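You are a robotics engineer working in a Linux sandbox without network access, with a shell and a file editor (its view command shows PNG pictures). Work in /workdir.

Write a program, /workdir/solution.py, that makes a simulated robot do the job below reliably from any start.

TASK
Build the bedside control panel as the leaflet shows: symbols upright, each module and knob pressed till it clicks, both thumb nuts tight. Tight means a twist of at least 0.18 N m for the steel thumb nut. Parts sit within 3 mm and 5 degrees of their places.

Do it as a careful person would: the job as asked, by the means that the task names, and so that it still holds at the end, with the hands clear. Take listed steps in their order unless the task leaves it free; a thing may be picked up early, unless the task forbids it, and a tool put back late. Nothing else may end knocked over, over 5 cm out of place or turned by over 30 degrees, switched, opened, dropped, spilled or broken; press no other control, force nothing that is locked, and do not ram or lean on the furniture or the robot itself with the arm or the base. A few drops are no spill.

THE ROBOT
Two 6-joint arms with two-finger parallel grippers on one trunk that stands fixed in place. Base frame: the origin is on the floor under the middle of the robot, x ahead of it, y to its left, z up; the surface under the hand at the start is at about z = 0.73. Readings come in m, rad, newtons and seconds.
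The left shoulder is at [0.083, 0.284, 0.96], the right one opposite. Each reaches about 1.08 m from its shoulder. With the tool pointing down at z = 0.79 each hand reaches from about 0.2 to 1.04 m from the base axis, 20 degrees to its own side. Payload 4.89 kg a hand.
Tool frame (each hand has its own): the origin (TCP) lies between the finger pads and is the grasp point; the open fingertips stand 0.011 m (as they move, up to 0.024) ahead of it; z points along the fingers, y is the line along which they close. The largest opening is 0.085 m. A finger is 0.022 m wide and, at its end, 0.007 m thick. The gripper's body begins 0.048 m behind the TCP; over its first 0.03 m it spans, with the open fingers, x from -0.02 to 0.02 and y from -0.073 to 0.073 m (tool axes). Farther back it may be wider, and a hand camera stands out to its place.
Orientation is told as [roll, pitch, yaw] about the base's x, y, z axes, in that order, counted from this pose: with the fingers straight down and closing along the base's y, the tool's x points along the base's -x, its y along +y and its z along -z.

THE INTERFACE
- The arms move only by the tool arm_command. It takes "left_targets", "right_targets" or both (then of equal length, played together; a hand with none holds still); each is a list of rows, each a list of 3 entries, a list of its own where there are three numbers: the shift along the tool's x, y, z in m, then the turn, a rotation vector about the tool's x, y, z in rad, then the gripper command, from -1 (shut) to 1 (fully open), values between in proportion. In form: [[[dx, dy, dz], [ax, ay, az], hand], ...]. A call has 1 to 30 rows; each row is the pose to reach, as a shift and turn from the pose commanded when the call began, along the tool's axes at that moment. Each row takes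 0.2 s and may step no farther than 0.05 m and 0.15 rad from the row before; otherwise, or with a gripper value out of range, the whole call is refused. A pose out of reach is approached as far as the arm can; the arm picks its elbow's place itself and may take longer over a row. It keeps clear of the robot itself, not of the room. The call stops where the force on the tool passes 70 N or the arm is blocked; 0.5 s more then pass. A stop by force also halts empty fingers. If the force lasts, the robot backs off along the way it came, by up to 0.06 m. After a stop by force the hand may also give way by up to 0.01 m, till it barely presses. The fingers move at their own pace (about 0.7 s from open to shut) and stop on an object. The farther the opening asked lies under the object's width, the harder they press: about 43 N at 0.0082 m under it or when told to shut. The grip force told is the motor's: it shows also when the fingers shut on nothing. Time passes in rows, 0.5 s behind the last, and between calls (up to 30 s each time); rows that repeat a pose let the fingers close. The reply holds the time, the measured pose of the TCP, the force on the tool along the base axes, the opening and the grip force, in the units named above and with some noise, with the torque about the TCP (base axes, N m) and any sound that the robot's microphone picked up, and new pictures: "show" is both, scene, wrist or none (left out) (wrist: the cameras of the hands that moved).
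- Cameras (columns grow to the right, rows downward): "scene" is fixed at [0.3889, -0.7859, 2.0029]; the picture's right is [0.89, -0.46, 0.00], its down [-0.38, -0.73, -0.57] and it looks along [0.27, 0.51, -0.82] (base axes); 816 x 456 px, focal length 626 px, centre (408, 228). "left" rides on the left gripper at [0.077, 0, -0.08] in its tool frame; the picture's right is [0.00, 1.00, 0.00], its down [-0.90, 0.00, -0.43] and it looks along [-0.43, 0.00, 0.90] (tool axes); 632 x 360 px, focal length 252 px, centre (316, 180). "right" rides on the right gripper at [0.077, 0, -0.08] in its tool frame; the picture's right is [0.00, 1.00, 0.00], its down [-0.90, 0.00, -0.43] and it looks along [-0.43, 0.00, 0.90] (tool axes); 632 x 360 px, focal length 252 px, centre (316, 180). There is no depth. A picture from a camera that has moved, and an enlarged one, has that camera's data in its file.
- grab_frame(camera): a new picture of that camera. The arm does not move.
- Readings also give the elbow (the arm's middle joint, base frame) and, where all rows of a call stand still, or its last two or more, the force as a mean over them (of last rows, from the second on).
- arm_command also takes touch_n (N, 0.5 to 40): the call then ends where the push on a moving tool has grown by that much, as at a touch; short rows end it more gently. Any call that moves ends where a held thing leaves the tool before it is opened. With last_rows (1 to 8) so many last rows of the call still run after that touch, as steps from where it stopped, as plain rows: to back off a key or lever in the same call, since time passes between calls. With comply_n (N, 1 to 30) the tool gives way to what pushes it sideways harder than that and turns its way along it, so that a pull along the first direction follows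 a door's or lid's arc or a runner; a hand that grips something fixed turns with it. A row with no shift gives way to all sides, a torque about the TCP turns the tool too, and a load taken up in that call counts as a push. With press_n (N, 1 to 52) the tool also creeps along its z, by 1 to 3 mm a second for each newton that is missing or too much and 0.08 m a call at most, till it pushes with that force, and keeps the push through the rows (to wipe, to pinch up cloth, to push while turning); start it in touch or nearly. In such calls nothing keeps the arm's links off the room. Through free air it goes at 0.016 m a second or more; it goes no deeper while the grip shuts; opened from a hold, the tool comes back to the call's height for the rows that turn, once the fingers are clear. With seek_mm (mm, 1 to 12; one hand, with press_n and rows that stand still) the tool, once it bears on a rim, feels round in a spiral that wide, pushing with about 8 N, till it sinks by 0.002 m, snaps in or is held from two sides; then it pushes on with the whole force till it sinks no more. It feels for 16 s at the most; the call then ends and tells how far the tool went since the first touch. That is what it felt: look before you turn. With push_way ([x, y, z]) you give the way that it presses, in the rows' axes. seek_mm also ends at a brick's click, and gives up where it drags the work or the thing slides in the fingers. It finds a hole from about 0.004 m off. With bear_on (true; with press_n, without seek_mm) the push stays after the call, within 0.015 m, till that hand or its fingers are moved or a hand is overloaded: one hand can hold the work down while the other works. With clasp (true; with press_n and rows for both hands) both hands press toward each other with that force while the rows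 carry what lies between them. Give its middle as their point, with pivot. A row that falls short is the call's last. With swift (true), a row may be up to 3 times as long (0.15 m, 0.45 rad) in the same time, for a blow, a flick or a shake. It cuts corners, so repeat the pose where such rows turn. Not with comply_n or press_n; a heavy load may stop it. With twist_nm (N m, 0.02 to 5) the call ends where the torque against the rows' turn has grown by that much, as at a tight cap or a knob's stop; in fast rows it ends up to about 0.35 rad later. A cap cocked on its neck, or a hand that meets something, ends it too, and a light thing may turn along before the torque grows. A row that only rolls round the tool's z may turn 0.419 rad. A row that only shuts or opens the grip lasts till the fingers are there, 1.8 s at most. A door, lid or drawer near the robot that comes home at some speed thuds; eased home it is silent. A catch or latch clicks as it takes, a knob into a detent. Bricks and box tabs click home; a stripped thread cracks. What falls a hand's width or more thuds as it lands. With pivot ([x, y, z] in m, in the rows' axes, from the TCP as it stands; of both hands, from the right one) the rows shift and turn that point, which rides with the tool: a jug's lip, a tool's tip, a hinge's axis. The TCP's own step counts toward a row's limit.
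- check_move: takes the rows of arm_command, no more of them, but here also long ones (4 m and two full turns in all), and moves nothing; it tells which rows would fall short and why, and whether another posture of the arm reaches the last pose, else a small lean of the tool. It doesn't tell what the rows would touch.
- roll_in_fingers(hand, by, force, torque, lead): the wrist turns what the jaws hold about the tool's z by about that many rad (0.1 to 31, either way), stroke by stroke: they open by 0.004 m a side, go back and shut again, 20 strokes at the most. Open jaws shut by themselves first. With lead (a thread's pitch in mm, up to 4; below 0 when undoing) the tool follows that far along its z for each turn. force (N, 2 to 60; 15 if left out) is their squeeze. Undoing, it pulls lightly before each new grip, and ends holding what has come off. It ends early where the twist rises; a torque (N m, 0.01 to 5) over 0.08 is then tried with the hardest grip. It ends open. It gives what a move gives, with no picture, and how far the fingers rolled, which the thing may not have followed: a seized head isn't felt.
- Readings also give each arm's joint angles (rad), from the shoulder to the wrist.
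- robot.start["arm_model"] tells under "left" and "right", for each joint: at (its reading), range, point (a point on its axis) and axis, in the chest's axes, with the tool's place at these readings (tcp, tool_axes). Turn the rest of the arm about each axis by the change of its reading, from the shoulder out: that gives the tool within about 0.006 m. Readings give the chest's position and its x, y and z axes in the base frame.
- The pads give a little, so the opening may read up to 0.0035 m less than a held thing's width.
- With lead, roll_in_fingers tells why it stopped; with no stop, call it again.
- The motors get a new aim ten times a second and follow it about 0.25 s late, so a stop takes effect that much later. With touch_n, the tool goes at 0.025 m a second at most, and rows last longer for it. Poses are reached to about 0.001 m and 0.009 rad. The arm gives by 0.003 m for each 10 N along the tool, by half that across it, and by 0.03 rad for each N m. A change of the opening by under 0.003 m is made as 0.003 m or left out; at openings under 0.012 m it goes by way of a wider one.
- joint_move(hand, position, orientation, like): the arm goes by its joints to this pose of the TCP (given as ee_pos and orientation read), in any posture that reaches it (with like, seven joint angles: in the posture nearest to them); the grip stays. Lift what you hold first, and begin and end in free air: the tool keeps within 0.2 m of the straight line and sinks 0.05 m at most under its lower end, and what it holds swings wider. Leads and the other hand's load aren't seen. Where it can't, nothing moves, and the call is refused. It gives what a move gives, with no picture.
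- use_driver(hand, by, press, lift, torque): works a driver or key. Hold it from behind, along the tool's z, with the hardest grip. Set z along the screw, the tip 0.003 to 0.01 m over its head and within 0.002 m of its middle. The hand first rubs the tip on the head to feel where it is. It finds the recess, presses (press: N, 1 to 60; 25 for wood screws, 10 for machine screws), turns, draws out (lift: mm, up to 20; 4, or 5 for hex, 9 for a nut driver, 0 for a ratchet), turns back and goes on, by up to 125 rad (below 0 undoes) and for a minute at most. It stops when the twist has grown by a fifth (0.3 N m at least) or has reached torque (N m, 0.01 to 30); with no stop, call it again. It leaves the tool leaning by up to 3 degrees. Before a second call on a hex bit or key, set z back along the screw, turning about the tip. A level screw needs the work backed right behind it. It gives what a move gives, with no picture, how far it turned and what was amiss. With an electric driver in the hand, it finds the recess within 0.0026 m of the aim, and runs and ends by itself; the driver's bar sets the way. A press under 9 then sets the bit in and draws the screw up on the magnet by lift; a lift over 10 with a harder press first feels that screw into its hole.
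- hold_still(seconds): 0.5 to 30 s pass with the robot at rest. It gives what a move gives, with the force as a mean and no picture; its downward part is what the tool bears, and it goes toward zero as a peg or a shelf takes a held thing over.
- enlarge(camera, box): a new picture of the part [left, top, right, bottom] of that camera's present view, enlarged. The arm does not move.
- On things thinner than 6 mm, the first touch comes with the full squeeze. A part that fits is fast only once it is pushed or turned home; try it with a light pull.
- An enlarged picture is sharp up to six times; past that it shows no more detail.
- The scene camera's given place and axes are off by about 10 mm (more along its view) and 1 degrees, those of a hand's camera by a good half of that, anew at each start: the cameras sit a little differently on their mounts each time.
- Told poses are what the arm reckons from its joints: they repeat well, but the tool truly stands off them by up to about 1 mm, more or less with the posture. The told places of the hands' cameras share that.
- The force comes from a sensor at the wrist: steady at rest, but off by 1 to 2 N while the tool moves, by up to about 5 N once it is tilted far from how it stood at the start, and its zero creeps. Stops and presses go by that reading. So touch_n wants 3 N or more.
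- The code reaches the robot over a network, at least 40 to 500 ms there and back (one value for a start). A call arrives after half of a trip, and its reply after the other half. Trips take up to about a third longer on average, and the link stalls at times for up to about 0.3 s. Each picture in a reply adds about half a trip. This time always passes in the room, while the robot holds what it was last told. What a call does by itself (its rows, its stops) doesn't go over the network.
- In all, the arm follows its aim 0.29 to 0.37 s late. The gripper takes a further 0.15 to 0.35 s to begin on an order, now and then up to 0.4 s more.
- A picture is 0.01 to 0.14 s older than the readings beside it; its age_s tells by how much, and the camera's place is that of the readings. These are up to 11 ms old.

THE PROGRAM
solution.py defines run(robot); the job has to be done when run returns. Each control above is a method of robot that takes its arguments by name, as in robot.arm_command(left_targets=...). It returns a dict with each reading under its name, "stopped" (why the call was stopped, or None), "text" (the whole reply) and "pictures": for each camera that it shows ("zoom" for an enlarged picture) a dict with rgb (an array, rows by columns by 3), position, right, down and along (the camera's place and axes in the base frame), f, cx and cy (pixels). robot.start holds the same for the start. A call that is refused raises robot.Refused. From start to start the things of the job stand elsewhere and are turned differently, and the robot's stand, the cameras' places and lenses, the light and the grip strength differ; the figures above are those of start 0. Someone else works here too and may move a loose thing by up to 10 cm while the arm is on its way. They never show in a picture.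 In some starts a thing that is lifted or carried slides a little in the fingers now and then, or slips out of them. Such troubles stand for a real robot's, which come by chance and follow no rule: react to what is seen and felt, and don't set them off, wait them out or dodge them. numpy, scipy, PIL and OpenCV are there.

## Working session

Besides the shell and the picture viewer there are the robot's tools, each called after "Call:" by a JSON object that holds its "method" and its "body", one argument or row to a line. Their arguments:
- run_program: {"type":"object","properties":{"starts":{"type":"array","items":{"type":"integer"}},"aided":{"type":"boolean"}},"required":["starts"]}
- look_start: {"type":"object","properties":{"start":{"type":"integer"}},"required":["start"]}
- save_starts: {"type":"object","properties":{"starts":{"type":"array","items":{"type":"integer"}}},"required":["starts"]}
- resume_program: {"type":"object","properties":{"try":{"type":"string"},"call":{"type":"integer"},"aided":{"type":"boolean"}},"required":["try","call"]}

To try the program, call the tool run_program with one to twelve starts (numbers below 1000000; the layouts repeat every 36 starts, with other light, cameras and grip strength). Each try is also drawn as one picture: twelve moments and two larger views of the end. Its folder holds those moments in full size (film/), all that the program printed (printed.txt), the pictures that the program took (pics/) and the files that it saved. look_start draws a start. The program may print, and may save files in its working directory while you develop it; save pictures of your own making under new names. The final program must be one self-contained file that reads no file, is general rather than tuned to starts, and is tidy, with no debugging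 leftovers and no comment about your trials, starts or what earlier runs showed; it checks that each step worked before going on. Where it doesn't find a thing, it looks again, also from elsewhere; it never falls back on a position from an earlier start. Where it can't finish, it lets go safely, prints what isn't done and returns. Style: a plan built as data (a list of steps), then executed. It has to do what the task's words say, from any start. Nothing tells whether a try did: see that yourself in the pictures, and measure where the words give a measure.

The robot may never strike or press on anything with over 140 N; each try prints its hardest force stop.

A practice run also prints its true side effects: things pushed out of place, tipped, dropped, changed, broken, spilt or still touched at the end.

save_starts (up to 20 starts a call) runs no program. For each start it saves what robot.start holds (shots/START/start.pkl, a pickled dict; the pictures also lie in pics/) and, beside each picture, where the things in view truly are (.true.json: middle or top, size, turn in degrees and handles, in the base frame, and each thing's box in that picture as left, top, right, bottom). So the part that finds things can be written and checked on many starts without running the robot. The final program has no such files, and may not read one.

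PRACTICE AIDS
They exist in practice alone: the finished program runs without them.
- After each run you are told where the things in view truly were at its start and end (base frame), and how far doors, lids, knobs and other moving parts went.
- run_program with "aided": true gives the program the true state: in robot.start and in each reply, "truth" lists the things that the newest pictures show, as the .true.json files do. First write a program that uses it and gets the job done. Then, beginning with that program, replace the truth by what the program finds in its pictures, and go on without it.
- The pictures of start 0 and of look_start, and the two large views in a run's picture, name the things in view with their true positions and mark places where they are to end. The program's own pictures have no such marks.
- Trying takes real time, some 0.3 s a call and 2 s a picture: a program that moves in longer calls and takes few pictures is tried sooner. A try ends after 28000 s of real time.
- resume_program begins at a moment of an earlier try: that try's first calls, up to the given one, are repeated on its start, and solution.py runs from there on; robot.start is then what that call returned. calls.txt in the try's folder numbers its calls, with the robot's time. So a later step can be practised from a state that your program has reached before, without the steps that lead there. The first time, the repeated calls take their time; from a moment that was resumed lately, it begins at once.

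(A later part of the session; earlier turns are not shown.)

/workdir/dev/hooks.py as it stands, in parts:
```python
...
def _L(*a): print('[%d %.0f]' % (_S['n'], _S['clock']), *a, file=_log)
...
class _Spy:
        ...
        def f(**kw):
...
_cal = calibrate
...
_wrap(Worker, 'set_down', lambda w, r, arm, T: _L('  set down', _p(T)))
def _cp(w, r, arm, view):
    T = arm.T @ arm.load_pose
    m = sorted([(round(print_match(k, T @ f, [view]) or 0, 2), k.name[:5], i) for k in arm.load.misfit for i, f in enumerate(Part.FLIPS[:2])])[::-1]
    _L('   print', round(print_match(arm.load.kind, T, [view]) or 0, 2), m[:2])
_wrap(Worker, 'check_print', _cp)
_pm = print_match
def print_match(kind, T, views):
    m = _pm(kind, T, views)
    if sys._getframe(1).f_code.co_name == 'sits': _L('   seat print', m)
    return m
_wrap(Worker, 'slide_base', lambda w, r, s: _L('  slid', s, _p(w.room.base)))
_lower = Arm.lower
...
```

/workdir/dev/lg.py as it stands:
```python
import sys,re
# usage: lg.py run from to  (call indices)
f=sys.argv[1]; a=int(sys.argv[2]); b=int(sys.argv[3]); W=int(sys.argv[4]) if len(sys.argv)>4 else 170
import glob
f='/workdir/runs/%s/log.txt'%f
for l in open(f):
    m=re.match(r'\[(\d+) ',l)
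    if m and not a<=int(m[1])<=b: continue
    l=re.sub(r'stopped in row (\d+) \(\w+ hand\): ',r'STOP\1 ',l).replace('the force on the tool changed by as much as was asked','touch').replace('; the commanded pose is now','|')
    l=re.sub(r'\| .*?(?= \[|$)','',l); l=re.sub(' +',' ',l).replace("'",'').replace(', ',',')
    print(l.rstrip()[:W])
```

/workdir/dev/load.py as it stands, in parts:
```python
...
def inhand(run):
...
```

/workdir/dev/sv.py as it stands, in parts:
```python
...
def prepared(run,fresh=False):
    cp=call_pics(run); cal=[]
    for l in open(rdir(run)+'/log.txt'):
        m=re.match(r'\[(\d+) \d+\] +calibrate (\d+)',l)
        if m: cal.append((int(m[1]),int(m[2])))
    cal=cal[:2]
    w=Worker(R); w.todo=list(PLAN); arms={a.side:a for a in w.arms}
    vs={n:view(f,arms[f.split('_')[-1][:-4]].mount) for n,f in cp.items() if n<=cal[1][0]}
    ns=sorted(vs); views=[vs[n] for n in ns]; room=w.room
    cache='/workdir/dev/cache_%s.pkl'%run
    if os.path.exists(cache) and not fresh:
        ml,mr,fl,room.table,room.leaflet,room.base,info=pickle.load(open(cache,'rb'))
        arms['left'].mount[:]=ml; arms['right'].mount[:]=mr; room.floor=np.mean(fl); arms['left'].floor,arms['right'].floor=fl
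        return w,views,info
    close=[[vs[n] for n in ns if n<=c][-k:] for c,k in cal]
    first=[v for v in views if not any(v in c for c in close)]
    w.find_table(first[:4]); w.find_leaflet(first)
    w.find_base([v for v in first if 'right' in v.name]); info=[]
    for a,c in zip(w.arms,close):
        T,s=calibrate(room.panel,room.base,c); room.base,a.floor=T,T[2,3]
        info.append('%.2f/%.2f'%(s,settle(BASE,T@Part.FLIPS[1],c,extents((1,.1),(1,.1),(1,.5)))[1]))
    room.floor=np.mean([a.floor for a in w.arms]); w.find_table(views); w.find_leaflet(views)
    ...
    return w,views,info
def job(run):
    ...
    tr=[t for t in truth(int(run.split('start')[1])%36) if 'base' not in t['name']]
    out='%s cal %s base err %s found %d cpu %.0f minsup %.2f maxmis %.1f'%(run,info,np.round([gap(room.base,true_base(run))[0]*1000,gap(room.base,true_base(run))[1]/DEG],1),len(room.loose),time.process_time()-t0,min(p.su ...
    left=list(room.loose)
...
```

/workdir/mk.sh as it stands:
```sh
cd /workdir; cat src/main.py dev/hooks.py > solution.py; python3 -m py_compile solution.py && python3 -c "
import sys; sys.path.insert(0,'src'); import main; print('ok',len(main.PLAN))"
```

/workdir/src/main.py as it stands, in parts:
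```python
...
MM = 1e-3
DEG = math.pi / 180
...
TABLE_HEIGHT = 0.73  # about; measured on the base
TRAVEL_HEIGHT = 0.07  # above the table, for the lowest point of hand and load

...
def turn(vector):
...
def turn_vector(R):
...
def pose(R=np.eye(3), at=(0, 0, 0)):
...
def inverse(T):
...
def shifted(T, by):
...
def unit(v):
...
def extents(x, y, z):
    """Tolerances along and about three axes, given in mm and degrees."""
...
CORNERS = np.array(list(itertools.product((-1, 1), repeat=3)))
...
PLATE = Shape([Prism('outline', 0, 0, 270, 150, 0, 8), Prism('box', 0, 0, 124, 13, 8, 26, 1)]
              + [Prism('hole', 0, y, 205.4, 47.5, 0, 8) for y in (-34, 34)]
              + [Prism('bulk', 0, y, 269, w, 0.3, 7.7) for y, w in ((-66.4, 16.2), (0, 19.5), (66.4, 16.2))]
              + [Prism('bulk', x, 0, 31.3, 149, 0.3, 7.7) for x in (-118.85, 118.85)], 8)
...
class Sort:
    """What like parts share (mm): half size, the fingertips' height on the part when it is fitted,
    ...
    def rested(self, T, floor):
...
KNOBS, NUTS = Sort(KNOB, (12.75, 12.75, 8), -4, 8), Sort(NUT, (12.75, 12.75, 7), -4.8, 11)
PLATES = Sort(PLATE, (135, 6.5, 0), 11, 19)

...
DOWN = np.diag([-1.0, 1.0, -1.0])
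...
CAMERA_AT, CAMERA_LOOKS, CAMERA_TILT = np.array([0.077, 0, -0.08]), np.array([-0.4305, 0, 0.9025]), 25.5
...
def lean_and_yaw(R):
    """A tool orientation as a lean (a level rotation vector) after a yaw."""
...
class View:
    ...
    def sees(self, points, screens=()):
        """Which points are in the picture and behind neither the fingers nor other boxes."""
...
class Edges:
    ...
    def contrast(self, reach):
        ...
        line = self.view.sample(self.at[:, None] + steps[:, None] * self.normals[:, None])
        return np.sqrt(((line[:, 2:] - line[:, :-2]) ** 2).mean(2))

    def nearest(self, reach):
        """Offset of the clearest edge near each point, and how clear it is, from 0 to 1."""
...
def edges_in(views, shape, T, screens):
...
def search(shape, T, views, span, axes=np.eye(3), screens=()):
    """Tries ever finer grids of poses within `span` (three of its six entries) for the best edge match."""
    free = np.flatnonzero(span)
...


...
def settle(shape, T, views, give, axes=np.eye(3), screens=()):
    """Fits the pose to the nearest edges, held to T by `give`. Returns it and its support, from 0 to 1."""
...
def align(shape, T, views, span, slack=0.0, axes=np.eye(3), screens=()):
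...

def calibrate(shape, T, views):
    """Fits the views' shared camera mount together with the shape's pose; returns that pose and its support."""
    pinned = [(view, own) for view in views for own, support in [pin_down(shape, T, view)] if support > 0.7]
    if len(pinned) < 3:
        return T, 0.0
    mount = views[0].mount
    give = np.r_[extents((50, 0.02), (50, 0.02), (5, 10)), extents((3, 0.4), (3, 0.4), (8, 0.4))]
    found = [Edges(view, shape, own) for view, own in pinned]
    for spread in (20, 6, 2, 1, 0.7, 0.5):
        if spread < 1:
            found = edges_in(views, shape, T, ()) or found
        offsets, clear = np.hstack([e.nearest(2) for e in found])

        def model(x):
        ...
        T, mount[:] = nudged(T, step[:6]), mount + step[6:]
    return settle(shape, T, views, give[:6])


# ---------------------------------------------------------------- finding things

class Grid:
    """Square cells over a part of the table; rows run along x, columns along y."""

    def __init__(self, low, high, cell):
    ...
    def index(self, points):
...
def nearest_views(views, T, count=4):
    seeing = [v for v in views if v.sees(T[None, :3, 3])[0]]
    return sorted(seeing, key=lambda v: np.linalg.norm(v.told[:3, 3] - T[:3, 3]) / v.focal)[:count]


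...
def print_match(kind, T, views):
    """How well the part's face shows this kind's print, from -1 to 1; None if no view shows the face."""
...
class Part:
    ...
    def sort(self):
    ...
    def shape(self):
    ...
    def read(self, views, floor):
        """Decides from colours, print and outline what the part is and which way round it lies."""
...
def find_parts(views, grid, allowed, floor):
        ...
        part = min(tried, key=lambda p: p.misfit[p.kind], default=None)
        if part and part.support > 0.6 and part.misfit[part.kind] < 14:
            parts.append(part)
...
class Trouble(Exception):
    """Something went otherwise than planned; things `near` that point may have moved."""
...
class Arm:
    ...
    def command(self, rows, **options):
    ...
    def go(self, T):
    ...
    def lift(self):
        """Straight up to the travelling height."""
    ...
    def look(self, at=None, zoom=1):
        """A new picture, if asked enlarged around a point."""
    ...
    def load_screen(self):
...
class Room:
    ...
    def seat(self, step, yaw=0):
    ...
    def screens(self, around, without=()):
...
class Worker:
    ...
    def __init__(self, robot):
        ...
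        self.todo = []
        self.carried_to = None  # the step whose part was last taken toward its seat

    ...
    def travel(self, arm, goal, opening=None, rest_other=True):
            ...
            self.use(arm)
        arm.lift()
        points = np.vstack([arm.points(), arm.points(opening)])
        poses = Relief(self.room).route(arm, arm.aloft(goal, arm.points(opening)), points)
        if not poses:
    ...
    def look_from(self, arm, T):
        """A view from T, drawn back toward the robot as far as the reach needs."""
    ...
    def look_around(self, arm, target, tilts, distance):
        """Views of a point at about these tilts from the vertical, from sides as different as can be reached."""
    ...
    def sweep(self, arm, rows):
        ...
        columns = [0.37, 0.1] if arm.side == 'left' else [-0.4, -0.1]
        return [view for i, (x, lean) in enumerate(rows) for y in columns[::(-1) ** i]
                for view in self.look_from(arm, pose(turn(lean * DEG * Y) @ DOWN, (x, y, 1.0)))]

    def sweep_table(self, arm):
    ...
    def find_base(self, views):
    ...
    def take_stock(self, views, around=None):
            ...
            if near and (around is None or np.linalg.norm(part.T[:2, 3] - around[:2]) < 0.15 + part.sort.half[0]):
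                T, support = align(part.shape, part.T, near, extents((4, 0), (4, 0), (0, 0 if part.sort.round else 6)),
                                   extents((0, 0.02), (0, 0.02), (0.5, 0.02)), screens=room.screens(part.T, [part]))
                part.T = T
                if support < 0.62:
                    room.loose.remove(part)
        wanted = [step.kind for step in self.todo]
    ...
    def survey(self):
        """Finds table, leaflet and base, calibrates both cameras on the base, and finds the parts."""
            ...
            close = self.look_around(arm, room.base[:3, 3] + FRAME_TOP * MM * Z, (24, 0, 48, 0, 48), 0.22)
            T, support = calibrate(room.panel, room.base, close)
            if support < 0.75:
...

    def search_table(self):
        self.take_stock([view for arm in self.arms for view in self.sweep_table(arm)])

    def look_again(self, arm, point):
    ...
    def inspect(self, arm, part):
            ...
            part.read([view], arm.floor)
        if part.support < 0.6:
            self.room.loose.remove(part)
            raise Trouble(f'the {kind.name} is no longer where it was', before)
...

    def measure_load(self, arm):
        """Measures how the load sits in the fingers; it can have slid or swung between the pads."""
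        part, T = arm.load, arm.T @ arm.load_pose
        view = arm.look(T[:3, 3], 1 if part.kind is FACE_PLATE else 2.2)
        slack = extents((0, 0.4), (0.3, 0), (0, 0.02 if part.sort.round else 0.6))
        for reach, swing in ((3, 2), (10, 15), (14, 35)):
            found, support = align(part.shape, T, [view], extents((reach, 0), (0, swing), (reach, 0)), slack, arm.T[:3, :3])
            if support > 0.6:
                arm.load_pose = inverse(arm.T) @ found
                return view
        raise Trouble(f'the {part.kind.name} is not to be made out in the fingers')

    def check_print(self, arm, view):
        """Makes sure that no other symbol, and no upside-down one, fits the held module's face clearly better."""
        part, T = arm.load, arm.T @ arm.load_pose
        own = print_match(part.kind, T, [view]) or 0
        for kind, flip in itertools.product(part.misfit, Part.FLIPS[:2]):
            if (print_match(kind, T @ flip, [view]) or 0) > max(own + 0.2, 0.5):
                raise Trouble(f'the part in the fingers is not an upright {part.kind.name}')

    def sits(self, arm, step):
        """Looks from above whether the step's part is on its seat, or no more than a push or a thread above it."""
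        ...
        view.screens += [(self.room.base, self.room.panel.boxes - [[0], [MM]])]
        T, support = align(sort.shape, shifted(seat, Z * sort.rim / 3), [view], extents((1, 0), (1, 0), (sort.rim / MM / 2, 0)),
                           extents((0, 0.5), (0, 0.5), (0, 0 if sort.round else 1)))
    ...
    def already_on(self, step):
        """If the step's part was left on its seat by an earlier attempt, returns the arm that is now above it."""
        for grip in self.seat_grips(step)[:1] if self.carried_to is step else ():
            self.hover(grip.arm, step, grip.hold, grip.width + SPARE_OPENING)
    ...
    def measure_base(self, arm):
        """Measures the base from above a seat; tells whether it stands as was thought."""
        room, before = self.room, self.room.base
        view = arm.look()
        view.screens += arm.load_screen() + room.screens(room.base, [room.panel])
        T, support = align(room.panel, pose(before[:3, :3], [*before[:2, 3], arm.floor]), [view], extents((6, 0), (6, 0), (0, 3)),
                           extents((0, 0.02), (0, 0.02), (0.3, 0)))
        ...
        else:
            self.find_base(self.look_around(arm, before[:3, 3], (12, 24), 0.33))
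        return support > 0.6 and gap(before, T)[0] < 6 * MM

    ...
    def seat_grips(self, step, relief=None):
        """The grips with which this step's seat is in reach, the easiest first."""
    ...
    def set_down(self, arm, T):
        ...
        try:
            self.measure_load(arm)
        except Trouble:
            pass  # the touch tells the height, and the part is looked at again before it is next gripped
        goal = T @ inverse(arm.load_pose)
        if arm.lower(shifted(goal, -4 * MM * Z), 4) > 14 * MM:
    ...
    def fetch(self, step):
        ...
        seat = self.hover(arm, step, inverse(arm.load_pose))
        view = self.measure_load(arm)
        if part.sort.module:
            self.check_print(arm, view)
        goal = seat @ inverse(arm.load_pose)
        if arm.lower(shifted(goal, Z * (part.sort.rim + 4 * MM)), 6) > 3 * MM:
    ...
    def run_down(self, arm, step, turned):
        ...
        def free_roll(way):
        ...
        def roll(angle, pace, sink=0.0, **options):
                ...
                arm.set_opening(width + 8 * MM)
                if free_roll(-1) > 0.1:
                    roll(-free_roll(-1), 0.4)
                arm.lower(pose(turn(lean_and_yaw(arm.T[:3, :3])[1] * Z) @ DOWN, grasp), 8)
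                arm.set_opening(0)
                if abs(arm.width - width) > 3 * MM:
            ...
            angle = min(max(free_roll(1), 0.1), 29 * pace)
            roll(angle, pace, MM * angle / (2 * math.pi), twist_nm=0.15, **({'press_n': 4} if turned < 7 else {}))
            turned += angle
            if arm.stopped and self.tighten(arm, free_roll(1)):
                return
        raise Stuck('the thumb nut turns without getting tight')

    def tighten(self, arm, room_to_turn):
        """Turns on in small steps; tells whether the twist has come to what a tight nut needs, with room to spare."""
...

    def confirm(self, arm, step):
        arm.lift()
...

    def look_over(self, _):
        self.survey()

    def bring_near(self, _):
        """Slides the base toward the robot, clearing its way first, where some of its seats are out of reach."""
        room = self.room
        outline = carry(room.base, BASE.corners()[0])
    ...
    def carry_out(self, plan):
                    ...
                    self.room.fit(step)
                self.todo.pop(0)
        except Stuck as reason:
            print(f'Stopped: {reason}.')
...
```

View /workdir/v/m.png

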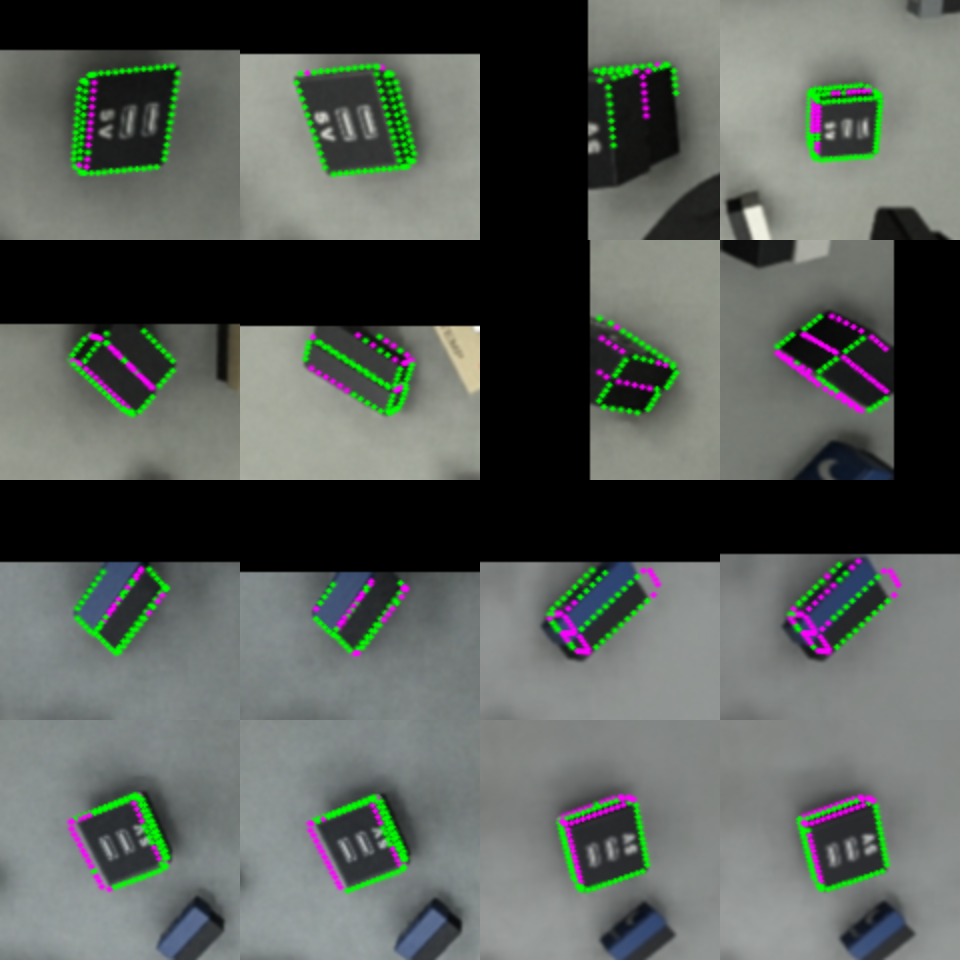

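```bash
cd /workdir; python - <<'E'
s=open('src/main.py').read()
def rep(a,b,n=1):
    global s
    assert s.count(a)==n,(a,s.count(a))
    s=s.replace(a,b)
rep('''def calibrate(shape, T, views):
    """Fits the views' shared camera mount together with the shape's pose; returns that pose and its support."""
    pinned = [(view, own) for view in views for own''','''def calibrate(shape, T, close, far):
    """Fits the views' shared camera mount together with the shape's pose; returns that pose and its support."""
    pinned = [(view, own) for view in close for own''')
rep('''    mount = views[0].mount
''','''    mount = close[0].mount
''')
rep('''    for spread in (20, 6, 2, 1, 0.7, 0.5):
        if spread < 1:
            found = edges_in(views, shape, T, ()) or found
        offsets, clear = np.hstack([e.nearest(2) for e in found])
''','''    for spread, reach, views in ((20, 2, []), (6, 2, []), (2, 2, []), (1, 2, []), (0.7, 2, close), (1.5, 4, close + far),
                                 (1, 3, close + far), (0.7, 2, close + far), (0.5, 2, close + far)):
        found = edges_in(views, shape, T, ()) or found
        offsets, clear = np.hstack([e.nearest(reach) for e in found])
''')
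rep("return settle(shape, T, views, give[:6])","return settle(shape, T, close, give[:6])")
rep("calibrate(room.panel, room.base, close)","calibrate(room.panel, room.base, close, views[arm])")
rep('''    seeing = [v for v in views if v.sees(T[None, :3, 3])[0]]
    return sorted(seeing, key=lambda v: np.linalg.norm(v.told[:3, 3] - T[:3, 3]) / v.focal)[:count]
''','''    """The views that show this place best: from near, and with little of its surroundings cut off."""
    seeing = [v for v in views if v.sees(T[None, :3, 3])[0]]
    around = T[:3, 3] + CORNERS * [0.03, 0.03, 0.012]
    return sorted(seeing, key=lambda v: np.linalg.norm(v.told[:3, 3] - T[:3, 3]) / v.focal * (3 - 2 * v.sees(around).mean()))[:count]
''')
rep('''        return np.sqrt(((line[:, 2:] - line[:, :-2]) ** 2).mean(2))
''','''        line = np.sqrt(line + 8) * 24  # the dark is less grainy, so small steps count for more there
        return np.sqrt(((line[:, 2:] - line[:, :-2]) ** 2).mean(2))
''')
open('src/main.py','w').write(s)
h=open('dev/hooks.py').read()
h=h.replace("def calibrate(shape, T, views):\n    T2, s = _cal(shape, T, views);","def calibrate(shape, T, views, far):\n    T2, s = _cal(shape, T, views, far);")
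open('dev/hooks.py','w').write(h)
h=open('dev/sv.py').read()
h=h.replace("calibrate(room.panel,room.base,c)","calibrate(room.panel,room.base,c,[v for v in first if a.side in v.name])").replace("Pool(4)","Pool(2)").replace("out='%s cal","out=str((w.arms[0].mount*1000).round())+str((w.arms[1].mount*1000).round())+'\\n' if '-m' in sys.argv else ''\n    out+='%s cal")
open('dev/sv.py','w').write(h)
E
export OMP_NUM_THREADS=1 OPENBLAS_NUM_THREADS=1; time python dev/sv.py -f -m '017*' 021_start1 '021_start2' 021_start22 '021_start3*'
```

```text
[ 1. -2. -0. -6.  2. -0.][ 1. -2. -2. 17.  8.  1.]
017_start0 cal ['0.95/0.87', '0.97/0.88'] base err [1.  0.1] found 17 cpu 13 minsup 0.82 maxmis 3.3
[-3.  2. -2.  2.  1. -1.][ 1. -2.  8. -6.  3. 11.]
017_start22 cal ['0.95/0.85', '0.95/0.84'] base err [1.3 0.1] found 17 cpu 12 minsup 0.80 maxmis 5.2
[-0.  6.  3.  4. -2. -7.][ 3.  5. 16. -2.  5. -2.]
021_start1 cal ['0.97/0.87', '0.96/0.85'] base err [0.6 0.2] found 17 cpu 14 minsup 0.83 maxmis 8.5
[  2.   6. -10.  17.   4.   5.][-3.  1. -4. 16.  7.  4.]
021_start2 cal ['0.94/0.86', '0.93/0.82'] base err [1.  0.5] found 17 cpu 14 minsup 0.72 maxmis 4.7
[-3.  2. -2.  3.  1. -1.][ 1. -2.  7. -6.  3. 11.]
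021_start22 cal ['0.95/0.86', '0.94/0.84'] base err [1.3 0.1] found 17 cpu 14 minsup 0.77 maxmis 5.1
[-11.   4.   6.   7.  25.  -5.][0. 0. 0. 0. 0. 0.]
021_start32 cal ['0.96/0.88', '0.85/0.77'] base err [0.3 0.9] found 16 cpu 20 minsup 0.61 maxmis 9.0
    WRONG face plate tilt 0 as face plate up [-0.  0.  1.] d 5
    MISSED ceiling light switch [0.804, 0.172, 0.741] tilt 90
    WRONG master switch tilt 90 as master switch up [ 1. -0. -0.] d 6
    WRONG privacy switch tilt 90 as privacy switch up [ 1.  0. -0.] d 4
    WRONG maid call switch tilt 90 as reading lamp switch up [ 0.  0. -1.] d 3
    WRONG ceiling light switch tilt 90 as ceiling light switch up [ 1. -0.  0.] d 4
    WRONG thermostat module tilt 0 as thermostat module up [ 0. -0.  1.] d 8
    WRONG thermostat knob tilt 0 as thermostat knob up [-0. -0.  1.] d 5
    WRONG socket module tilt 0 as socket module up [-0. -0.  1.] d 6
    WRONG charger module tilt 0 as reading lamp switch up [-0. -0. -1.] d 7
    WRONG fan speed knob tilt 0 as fan speed knob up [ 0. -0.  1.] d 5
    NUTS 1
    EXTRA fan speed knob [ 0.57  -0.153  0.737] sup 0.61 mis 8.5
[-2.  0.  5. -0. -4. -3.][-1.  2. 10. 19.  0.  2.]
021_start35 cal ['0.92/0.83', '0.94/0.84'] base err [1.5 0.2] found 17 cpu 13 minsup 0.61 maxmis 7.4
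real	1m42.808s
user	3m4.923s
sys	0m0.866s
```

```bash
cd /workdir; python - <<'E'
h=open('dev/sv.py').read()
h=h.replace("    cal=cal[:2]\n","    since=cal[-3][0] if len(cal)>2 else 0; cal=cal[-2:]\n").replace("if n<=cal[1][0]}","if since<n<=cal[1][0]}")
open('dev/sv.py','w').write(h)
E
export OMP_NUM_THREADS=1 OPENBLAS_NUM_THREADS=1; time python dev/sv.py -f -m '021_start32'; cat dev/t9.py dev/t10.py dev/t11.py
```

```text
[-5.  2.  5. -3. -2. 10.][-2. -5. -6. -8.  6. -0.]
021_start32 cal ['0.96/0.88', '0.95/0.87'] base err [0.9 0.4] found 17 cpu 14 minsup 0.74 maxmis 3.6
from load import *
from scipy.optimize import least_squares
for run in ['021_start%d'%n for n in (1,22,35,26,2,16)]:
    for fs in calib_sets(run)[:2]:
        m=np.zeros(6); vs=[view(f,m) for f in fs]
        T,s=calibrate(BASE,true_base(run),vs)
        es=edges_in(vs,BASE,T,()); off,cl=np.hstack([e.nearest(2) for e in es]); f0=vs[0].focal
        def res(x):
            for v in vs: v.focal=f0*(1+x[12])
            return np.r_[(np.concatenate([e.offsets(nudged(T,x[:6]),m+x[6:12]) for e in es])-off)*np.sqrt(cl), x[3:5]*2000]
        r=least_squares(res,np.zeros(13),loss='cauchy',f_scale=0.5,x_scale=1e-3)
        print(run,vs[0].name,'%.2f'%s,(m*1000).round(1),'df %.2f%%'%(r.x[12]*100),(r.x[6:12]*1000).round(1),'dz %.1f'%(r.x[2]*1000), 'cost %.0f -> %.0f'%(0.5*np.sum(0.25*np.log1p(res(np.zeros(13))**2/0.25)),r.cost))
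from load import *
for run in ['017_start0','021_start1','021_start22','021_start32','021_start35','021_start2']:
    D=inhand(run); v=D[3]['v']; g=v.pixels
    c=np.sqrt(((g[:,2:]-g[:,:-2])**2).mean(2))/2; lv=g.mean(2)[:,1:-1]
    print(run,len(D),sum(d['wide'] is not None for d in D),'noise',[round(float(np.median(c[(lv>a)&(lv<b)])),2) for a,b in ((0,25),(25,60),(60,120),(120,255))])
from load import *
cp=call_pics('021_start35'); P=np.array([[0.957,-0.085,0.75]])
vs=[view(f,np.zeros(6)) for n,f in cp.items() if n<185 and 'zoom' not in f]
vs=sorted([v for v in vs if v.sees(P)[0]],key=lambda v:np.linalg.norm(v.told[:3,3]-P[0]))[:6]
ims=[]
for v in vs:
    im=v.pixels.clip(0,255).astype(np.uint8); cv2.circle(im,tuple(v.project(P)[0].astype(int)),40,(255,0,0)); cv2.putText(im,v.name,(4,14),0,.5,(255,255,0)); ims.append(im)
mont(ims,3,'v/m.png',0.8)
real	0m27.016s
user	0m26.604s
sys	0m0.381s
```

```bash
cd /workdir; cat > dev/t15.py <<'E'
from sv import *
def fit(shape,sort,T,A,v):
    slack = extents((0, 1), (1.0, 0), (0, 0.02 if sort.round else 1))
    out=[]
    for reach, swing in ((3, 3), (10, 15), (14, 35)):
        out.append(max((align(shape, shifted(T,A[:,1]*y*MM), [v], extents((reach, 0), (0, swing), (reach, 0)), slack, A) for y in (-.8,0,.8)),key=lambda f:f[1]))
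    return out
def job(run):
    cv2.setNumThreads(1); o=[]
    for d in inhand(run):
        k=d['kind']; res=[]
        for v in (d['v'],d['wide']):
            if v is None: res.append(None); continue
            res.append([(s,d['A'].T@(T[:3,3]-d['T'][:3,3])*1000,d['A'].T@turn_vector(T[:3,:3]@d['T'][:3,:3].T)/DEG) for T,s in fit(k.sort.shape,k.sort,d['T'],d['A'],v)])
        o.append((run,d['n'],k.name,d['old'],res))
    return o
if __name__=='__main__':
    with Pool(2) as P: O=sum(P.map(job,['017_start0','021_start1','021_start22','021_start32','021_start35','021_start2']),[])
    pickle.dump(O,open('/workdir/dev/ih.pkl','wb'))
    for j,nm in enumerate(('zoom','wide')):
        S=np.array([[r[0] for r in o[4][j]] for o in O if o[4][j]])
        print(nm,len(S),np.percentile(S[:,0],[0,5,25,50]).round(2),np.percentile(S.max(1)-S[:,0],[50,90,97,100]).round(2))
    for o in O:
        z=o[4][0]
        if z[0][0]<0.6 or max(r[0] for r in z)>z[0][0]+.05 or abs(z[0][2][1])>4:
            b=max(z,key=lambda r:r[0]); wd=o[4][1] and o[4][1][0]
            print(o[0][4:],o[1],o[2][:12],o[3],'%.2f'%z[0][0],z[0][1].round(1),z[0][2].round(0),'| best %.2f'%b[0],b[1].round(1),b[2].round(0),'| wide',wd and ('%.2f'%wd[0],wd[1].round(1).tolist(),round(wd[2][1])))
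E
cd dev; export OMP_NUM_THREADS=1 OPENBLAS_NUM_THREADS=1; time python t15.py
```

```text
zoom 193 [0.57 0.72 0.8  0.86] [0.   0.05 0.09 0.32]
wide 109 [0.63 0.75 0.86 0.9 ] [0.   0.03 0.08 0.29]
start0 175 ceiling ligh 0.94 0.85 [-0.4  0.3 -0.3] [ 0. -0. -0.] | best 0.93 [ 0.3  0.1 -1.2] [ 0. -2. -0.] | wide ('0.86', [-0.3, 0.3, -0.4], -3)
start0 298 maid call sw 0.83 0.82 [-1.2 -0.5 -0.5] [-0. -0.  0.] | best 0.91 [-1.1 -0.5 -0.6] [-0. -1. -0.] | wide ('0.90', [-1.4, -0.5, -0.2], 1)
start0 360 reading lamp 0.65 0.73 [-0.9 -0.3  0.3] [ 0. -1.  0.] | best 0.81 [-0.9 -0.3  0.3] [ 0. -0.  0.] | wide None
start0 541 thermostat k 0.9 0.86 [-0.6 -0.5  1.1] [-1.  3. -0.] | best 0.93 [-0.1 -0.1  0.6] [0. 5. 0.] | wide ('0.96', [0.3, -0.4, -0.2], 3)
start1 151 socket modul 0.7 0.81 [-1.2 -0.7  1.5] [-1. -1. -1.] | best 0.87 [-1.2 -0.4  1.6] [ 1. -1. -0.] | wide ('0.97', [-0.8, -0.5, 1.0], -1)
start1 237 ceiling ligh 0.86 0.89 [-2.7  0.3  2.2] [ 0.  1. -0.] | best 0.94 [-4.   0.3  6.1] [ 0.  5. -0.] | wide None
start1 417 reading lamp 0.86 0.80 [ 0.9  1.2 -0.1] [-0.  6.  0.] | best 0.80 [ 0.9  1.2 -0.1] [-0.  6.  0.] | wide None
start22 143 reading lamp 0.82 0.87 [-1.4 -0.9 -1.5] [ 0. -1.  0.] | best 0.94 [-5.1 -0.   8.9] [ 0. 10.  0.] | wide None
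start22 299 maid call sw 0.73 0.78 [-0.9 -0.4  0.6] [-0. -1. -0.] | best 0.87 [-0.5 -0.3  0.1] [ 0. -3. -0.] | wide ('0.96', [-0.9, -0.4, 0.4], -3)
start22 336 ceiling ligh 0.84 0.78 [ 2.6 -0.6 -2.2] [ 0. -1.  0.] | best 0.86 [ 3.5  0.7 -2.9] [-1.  3. -1.] | wide ('0.88', [2.6, 0.1, -2.1], -3)
start22 413 face plate 0.34 0.57 [ 0.8 -0.2  4. ] [-1.  0. -0.] | best 0.90 [ 0.4 -0.7  6.4] [ 0.  0. -1.] | wide ('0.63', [0.6, -0.6, 5.5], 1)
start32 260 ceiling ligh 0.74 0.70 [-1.3 -0.7  0.4] [-0. -0. -0.] | best 0.86 [ 0.  -1.1 -1.2] [-0. -2.  0.] | wide ('0.94', [-0.4, -1.0, -0.7], -2)
start32 275 master switc 0.94 0.93 [-1.8 -0.5 -0.5] [-0. -1.  0.] | best 0.99 [-1.9 -0.5 -0.5] [ 0. -1.  0.] | wide None
start32 368 maid call sw 0.71 0.78 [ 1.9  0.3 -0.8] [ 1. -2.  0.] | best 0.83 [ 6.9  0.5 -8.8] [ 0. 52.  0.] | wide ('0.93', [0.3, -0.3, 1.0], -2)
start32 424 reading lamp 0.64 0.73 [ 1.4 -0.5  0.1] [-0.  5. -0.] | best 0.86 [ 1.2 -0.5 -0. ] [-0.  7. -0.] | wide None
start35 460 reading lamp 0.66 0.83 [ 3.1 -1.2 -1. ] [-1. -4. -1.] | best 0.87 [ 3.1 -1.2 -1. ] [-1. -4. -1.] | wide ('0.86', [2.3, -1.1, -0.1], -4)
start35 487 ceiling ligh 0.51 0.62 [ 0.3  0.9 -1.1] [ 1. -3. -0.] | best 0.67 [ 3.9  1.4 -4.3] [ 0.  6. -1.] | wide ('0.83', [3.8, -0.8, -4.2], 4)
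start35 489 ceiling ligh 0.76 0.81 [ 1.   0.3 -1.6] [-1. -4. -1.] | best 0.88 [ 1.1  0.2 -1.7] [-1. -4. -1.] | wide None
start35 504 ceiling ligh 0.64 0.78 [ 2.6 -0.8 -0.1] [-0. -3. -1.] | best 0.87 [ 2.3 -1.2  0.3] [-0. -3. -1.] | wide ('0.95', [1.6, -0.9, 1.2], -3)
start35 549 master switc 0.59 0.78 [ 0.5 -1.5  0.1] [ 0. -3. -0.] | best 0.86 [ 1.3 -1.3 -0.7] [-1. -4. -1.] | wide None
start2 156 reading lamp 0.74 0.72 [ 2.1  0.2 -1.4] [ 1. -1.  0.] | best 0.83 [ 2.1  0.7 -1.4] [-1. -2. -1.] | wide ('0.88', [1.1, 0.4, -0.2], -1)
start2 348 ceiling ligh 0.87 0.72 [ 1.  -0.8  2.2] [-0.  0. -0.] | best 0.85 [-1.2 -1.3  4.8] [ 0. -0.  0.] | wide None
start2 395 reading lamp 0.75 0.79 [ 2.4 -0.1 -1.8] [-0.  1. -0.] | best 0.84 [ 1.7 -0.3 -1.5] [ 1. -3.  0.] | wide ('0.96', [0.9, -0.9, -0.5], -4)
real	0m12.378s
user	0m21.926s
sys	0m0.425s
```

```bash
cd /workdir; a=$(grep -n "STEP screw_on" runs/021_start32/log.txt | head -1 | cut -d: -f2 | tr -d '[' | cut -d' ' -f1); python dev/lg.py 021_start32 $((a+7)) $((a+60)) 135 | cut -c1-135 | sed 's/F \[[^]]*\] //'
```

```text
[537 1031] measure_base PANEL sup 0.78 d [-0.5 1.5 0.4] w [ 0. -0. 0.4] (0.7803 -0.1216 0.7290)
[538 1031] measure_load NUT sup 0.73 d [ 0.5 -0.1 -0.2] w [-0.1 -0.3 0. ] (0.6607 -0.1143 0.8032)
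[539 1034] r {touch_n: 6} [0.6611,-0.1139,0.8048] Tz -0.02 w 0.0259
[539 1034] lower from [ -0.1 0.9 -18. ] short 0.5 off [-0. -0.2] 0.3 deg
[540 1036] r {touch_n: 4} [0.6613,-0.1139,0.7958] Tz -0.01 w 0.0259 STOP7 touch; the commanded pose now lies on the r
[540 1036] lower from [ 0. 0.2 -15.5] short 6.5 off [ 0.2 -0.2] 0.6 deg
[541 1038] r {twist_nm: 0.15,press_n: 4} [0.6595,-0.1139,0.7954] Tz -0.01 w 0.0259
[542 1040] r {} [0.6595,-0.114,0.7954] Tz -0.01 w 0.0337
[544 1046] r {touch_n: 8} [0.6608,-0.1132,0.796] Tz -0.03 w 0.0337
[544 1046] lower from [-0.6 0.7 2.3] short -0.3 off [0.2 0.2] 0.3 deg
[545 1047] r {} [0.6608,-0.1133,0.7961] Tz -0.02 w 0.0255
[546 1051] r {twist_nm: 0.15,press_n: 4} [0.6606,-0.1133,0.7953] Tz -0.01 w 0.0255
[547 1053] r {} [0.6604,-0.1131,0.7943] Tz -0.03 w 0.0333
[549 1059] r {touch_n: 8} [0.6606,-0.1131,0.796] Tz -0.03 w 0.0333
[549 1059] lower from [ 0. -0.4 2.3] short -0.3 off [-0. 0.3] 0.2 deg
[550 1060] r {} [0.6606,-0.1133,0.7961] Tz -0.02 w 0.0252
[551 1064] r {twist_nm: 0.15} [0.6604,-0.1132,0.7949] Tz 0.0 w 0.0252
[552 1065] r {} [0.6604,-0.1132,0.7949] Tz -0.01 w 0.034
[554 1071] r {touch_n: 8} [0.6603,-0.1133,0.796] Tz -0.04 w 0.034
[554 1071] lower from [ 0.3 -0. 1.3] short -0.3 off [-0.3 0.1] 0.4 deg
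[555 1073] r {} [0.6604,-0.1132,0.7961] Tz -0.03 w 0.0241
[556 1077] r {twist_nm: 0.15} [0.6605,-0.1132,0.7955] Tz 0.01 w 0.0241
[557 1078] r {} [0.6606,-0.1132,0.7956] Tz -0.03 w 0.034
[559 1084] r {touch_n: 8} [0.66,-0.1132,0.7959] Tz -0.03 w 0.034
[559 1084] lower from [-0.4 -0.1 0.4] short -0.4 off [-0.6 0.2] 0.3 deg
[560 1086] r {} [0.6601,-0.1132,0.796] Tz -0.04 w 0.0248
[561 1089] r {twist_nm: 0.15} [0.6601,-0.1135,0.7951] Tz 0.01 w 0.0241
[562 1090] r {} [0.6602,-0.1135,0.7951] Tz -0.03 w 0.0333
[564 1097] r {touch_n: 8} [0.6606,-0.1134,0.7962] Tz -0.03 w 0.0333
[564 1097] lower from [ 0. -0. 0.8] short -0.1 off [-0. 0.] 0.2 deg
[565 1098] r {} [0.6606,-0.1135,0.7963] Tz -0.05 w 0.0248
[566 1102] r {twist_nm: 0.15} [0.6605,-0.1132,0.7952] Tz 0.0 w 0.0241
[567 1103] r {} [0.6603,-0.1134,0.795] Tz -0.01 w 0.034
[569 1109] r {touch_n: 8} [0.6604,-0.1129,0.7971] Tz -0.02 w 0.034
[569 1109] lower from [0.3 0.4 1.4] short 0.8 off [-0.2 0.5] 0.2 deg
[570 1111] r {} [0.6605,-0.1133,0.796] Tz -0.04 w 0.0248
[571 1117] r {twist_nm: 0.15} [0.6604,-0.1132,0.7955] Tz 0.0 w 0.0241
[572 1120] r {twist_nm: 0.15} [0.6606,-0.1133,0.7953] Tz 0.0 w 0.0241
[573 1122] r {} [0.6606,-0.1133,0.7953] Tz -0.03 w 0.0333
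[575 1128] r {touch_n: 8} [0.66,-0.113,0.7958] Tz -0.01 w 0.0333
[575 1128] lower from [-0.4 -0.2 0.5] short -0.5 off [-0.6 0.4] 0.2 deg
[576 1129] r {} [0.66,-0.1133,0.7959] Tz -0.05 w 0.0248
[577 1134] r {twist_nm: 0.15} [0.6608,-0.1134,0.7953] Tz -0.17 w 0.0241 STOP22 the torque grew by the amount asked
[578 1135] r {} [0.6607,-0.1134,0.7953] Tz 0.19 w 0.0241
[579 1136] r {} [0.6607,-0.1134,0.7953] Tz 0.22 w 0.0241
[580 1137] r {} [0.6607,-0.1134,0.7953] Tz 0.27 w 0.0241
[581 1138] r {} [0.6608,-0.1134,0.7953] Tz 0.37 w 0.0241
[582 1139] r {} [0.6608,-0.1134,0.7953] Tz 0.11 w 0.0241
[583 1140] r {} [0.6608,-0.1135,0.7953] Tz 0.35 w 0.0241
[584 1142] r {} [0.6608,-0.1135,0.7953] Tz 0.17 w 0.0241
[585 1142] r {} [0.6608,-0.1135,0.7953] Tz 0.42 w 0.0241
[586 1144] r {} [0.6608,-0.1135,0.7953] Tz 0.19 w 0.0241
[587 1144] r {} [0.6608,-0.1135,0.7953] Tz 0.43 w 0.0241
[588 1146] r {} [0.6608,-0.1135,0.7953] Tz 0.26 w 0.0241
[589 1147] r {} [0.6608,-0.1135,0.7952] Tz 0.54 w 0.0244
```

```bash
cd /workdir; python - <<'E'
s=open('src/main.py').read()
def rep(a,b,n=1):
    global s
    assert s.count(a)==n,(a,s.count(a))
    s=s.replace(a,b)
a=s.index('    def measure_load(self, arm):'); b=s.index('        own = print_match(part.kind, T, [view]) or 0')
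s=s[:a]+'''    def measure_load(self, arm):
        """Measures how the load sits in the fingers; it can have slid or swung between the pads.
        The picture tells little of its distance, so a big slide has to fit clearly better to be believed."""
        part, T, view = arm.load, arm.T @ arm.load_pose, arm.look()
        ray = unit((arm.load_pose[:3, 3] - CAMERA_AT) * [1, 0, 1])
        axes = arm.T[:3, :3] @ np.column_stack([np.cross(Y, ray), Y, ray])
        slack = extents((0, 1), (1, 0), (0.7, 1))
        fits = []
        for across, swing, along, doubt in ((3, 4, 0, 0), (9, 12, 9, 0.12), (14, 35, 12, 0.2)):
            found, support = align(part.shape, T, [view], extents((across, 0), (1.2, swing), (along, 0)), slack, axes)
            fits.append((support - doubt, found))
        support, found = max(fits, key=lambda fit: fit[0])
        if support < 0.45:
            raise Trouble(f'the {part.kind.name} is not to be made out in the fingers')
        arm.load_pose = inverse(arm.T) @ found

    def check_print(self, arm):
        """Makes sure that no other symbol, and no upside-down one, fits the held module's face clearly better."""
        part, T = arm.load, arm.T @ arm.load_pose
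        view = arm.look(T[:3, 3], 2)
'''+s[b:]
rep('''        view = self.measure_load(arm)
        if part.sort.module:
            self.check_print(arm, view)
''','''        self.measure_load(arm)
        if part.sort.module:
            self.check_print(arm)
''')
rep('(three of its six entries)','(three or four of its six entries)')
rep('PLATES = Sort(PLATE, (135, 6.5, 0), 11, 19)','PLATES = Sort(PLATE, (135, 6.5, 0), 15.5, 19)')
rep("extents((1, 0), (1, 0), (sort.rim / MM / 2, 0))","extents((2.5, 0), (2.5, 0), (sort.rim / MM / 2, 0))")
rep('''        arm.lift()
        self.measure_base(arm)
        if not self.sits''','''        arm.lift()
        if not self.sits''')
rep('''        view = arm.look()
        view.screens += arm.load_screen() + room.screens(room.base, [room.panel])
''','''        view, screens = arm.look(), room.screens(room.base, [room.panel])
        if self.carried_to and not arm.load:
            screens.append((room.seat(self.carried_to), self.carried_to.kind.sort.shape.boxes))
        view.screens += arm.load_screen() + screens
''')
rep('''            self.find_base(self.look_around(arm, before[:3, 3], (12, 24), 0.33))
''','''            self.find_base(self.look_around(arm, before[:3, 3], (12, 24), 0.33))
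''')
rep("for grip in self.seat_grips(step)[:1] if self.carried_to is step else ():","for grip in self.seat_grips(step)[:1] if self.carried_to else ():")
rep('''                self.todo.pop(0)
''','''                self.todo, self.carried_to = self.todo[1:], None
''')
rep("self.carried_to = None  # the step whose part was last taken toward its seat","self.carried_to = None  # the present step, once its part has been taken toward its seat\n        self.searches = 0")
# nut
rep('''                if free_roll(-1) > 0.1:
                    roll(-free_roll(-1), 0.4)
''','''                if free_roll(-1) > 0.1:
                    arm.go(shifted(arm.T, 8 * MM * Z))
                    roll(-free_roll(-1), 0.4)
''')
rep('''            roll(angle, pace, MM * angle / (2 * math.pi), twist_nm=0.15, **({'press_n': 4} if turned < 7 else {}))
            turned += angle
            if arm.stopped and self.tighten(arm, free_roll(1)):
''','''            yaw, slack_twist = lean_and_yaw(arm.T[:3, :3])[1], arm.twist if arm.twist < 0.2 else 0
            roll(angle, pace, MM * angle / (2 * math.pi), twist_nm=0.15, **({'press_n': 4} if turned < 7 else {}))
            turned += max((yaw - lean_and_yaw(arm.T[:3, :3])[1] + 0.3) % (2 * math.pi) - 0.3, 1)
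            if arm.stopped and self.tighten(arm, free_roll(1), slack_twist):
''')
a=s.index('    def tighten(self'); b=s.index('    def confirm(')
s=s[:a]+'''    def tighten(self, arm, room_to_turn, slack_twist):
        """Turns on in small steps; tells whether the twist has twice come well over what a tight nut needs."""
        twists = [0, 0]
        for _ in range(min(12, int(room_to_turn / 0.06))):
            arm.command([(np.zeros(3), 0.06 * Z)])
            twists.append(arm.twist - slack_twist)
            if min(twists[-2:]) > 2.2 * TIGHT:
                break
        return sorted(twists)[-2] > 1.6 * TIGHT

'''+s[b:]
rep("TRAVEL_HEIGHT = 0.07 ","TIGHT = 0.18  # N m, for a thumb nut\nTRAVEL_HEIGHT = 0.07 ")
# stock
rep('''                T, support = align(part.shape, part.T, near, extents((4, 0), (4, 0), (0, 0 if part.sort.round else 6)),
                                   extents((0, 0.02), (0, 0.02), (0.5, 0.02)), screens=room.screens(part.T, [part]))
                part.T = T
                if support < 0.62:
''','''                part.T, support = align(part.shape, part.sort.rested(part.T, room.floor), near,
                                        extents((4, 0), (4, 0), (0, 0 if part.sort.round else 6)),
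                                        extents((0, 0.02), (0, 0.02), (0.5, 0.02)), screens=room.screens(part.T, [part]))
                if support < SEEN:
''')
rep("if part and part.support > 0.6 and","if part and part.support > SEEN and")
rep("        if part.support < 0.6:\n","        if part.support < SEEN:\n")
rep("# ---------------------------------------------------------------- finding things\n","# ---------------------------------------------------------------- finding things\n\nSEEN = 0.55  # the support from which a part counts as seen\n\n")
rep('''        return [view for i, (x, lean) in enumerate(rows) for y in columns[::(-1) ** i]
                for view in self.look_from(arm, pose(turn(lean * DEG * Y) @ DOWN, (x, y, 1.0)))]
''','''        sway = math.sin(2 * self.searches)  # each search looks from elsewhere
        return [view for i, (x, lean) in enumerate(rows) for y in columns[::(-1) ** i]
                for view in self.look_from(arm, pose(turn(0.4 * sway * Z) @ turn(lean * DEG * Y) @ DOWN,
                                                     (x - 0.05 * sway, y, 1.0 - 0.05 * abs(sway))))]
''')
rep('''    def search_table(self):
''','''    def search_table(self):
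        self.searches += 1
''')
rep('''    def look_over(self, _):
        self.survey()
''','''    def look_over(self, _):
        try:
            self.survey()
        finally:
            self.searches += 1
''')
open('src/main.py','w').write(s)
h=open('dev/hooks.py').read()
a=h.index('def _cp('); b=h.index('_pm = print_match')
h=h[:a]+h[b:]
h=h.replace("_L('   seat print', m)\n","_L('   seat print', m)\n    if sys._getframe(1).f_code.co_name == 'check_print' and (m or 0) > .4: _L('   hand print', kind.name[:6], round(m, 2))\n")
open('dev/hooks.py','w').write(h)
E
export OMP_NUM_THREADS=1 OPENBLAS_NUM_THREADS=1; python dev/sv.py '017*' 021_start1 '021_start2' 021_start22 '021_start3*'; sh mk.sh; df -h . | tail -1
```

```text
017_start0 cal ['0.95/0.87', '0.97/0.88'] base err [1.  0.1] found 17 cpu 13 minsup 0.82 maxmis 3.3
017_start22 cal ['0.95/0.85', '0.95/0.84'] base err [1.3 0.1] found 17 cpu 13 minsup 0.80 maxmis 5.2
021_start1 cal ['0.97/0.87', '0.96/0.85'] base err [0.6 0.2] found 17 cpu 13 minsup 0.82 maxmis 8.1
021_start2 cal ['0.94/0.86', '0.93/0.82'] base err [1.  0.5] found 17 cpu 13 minsup 0.72 maxmis 4.7
021_start22 cal ['0.95/0.86', '0.94/0.84'] base err [1.3 0.1] found 17 cpu 12 minsup 0.77 maxmis 5.1
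021_start32 cal ['0.96/0.88', '0.95/0.87'] base err [0.9 0.4] found 17 cpu 13 minsup 0.74 maxmis 3.6
021_start35 cal ['0.92/0.83', '0.94/0.84'] base err [1.5 0.2] found 17 cpu 12 minsup 0.61 maxmis 7.4
ok 19
/dev/vda        252G  2.6G   79G   4% /
```

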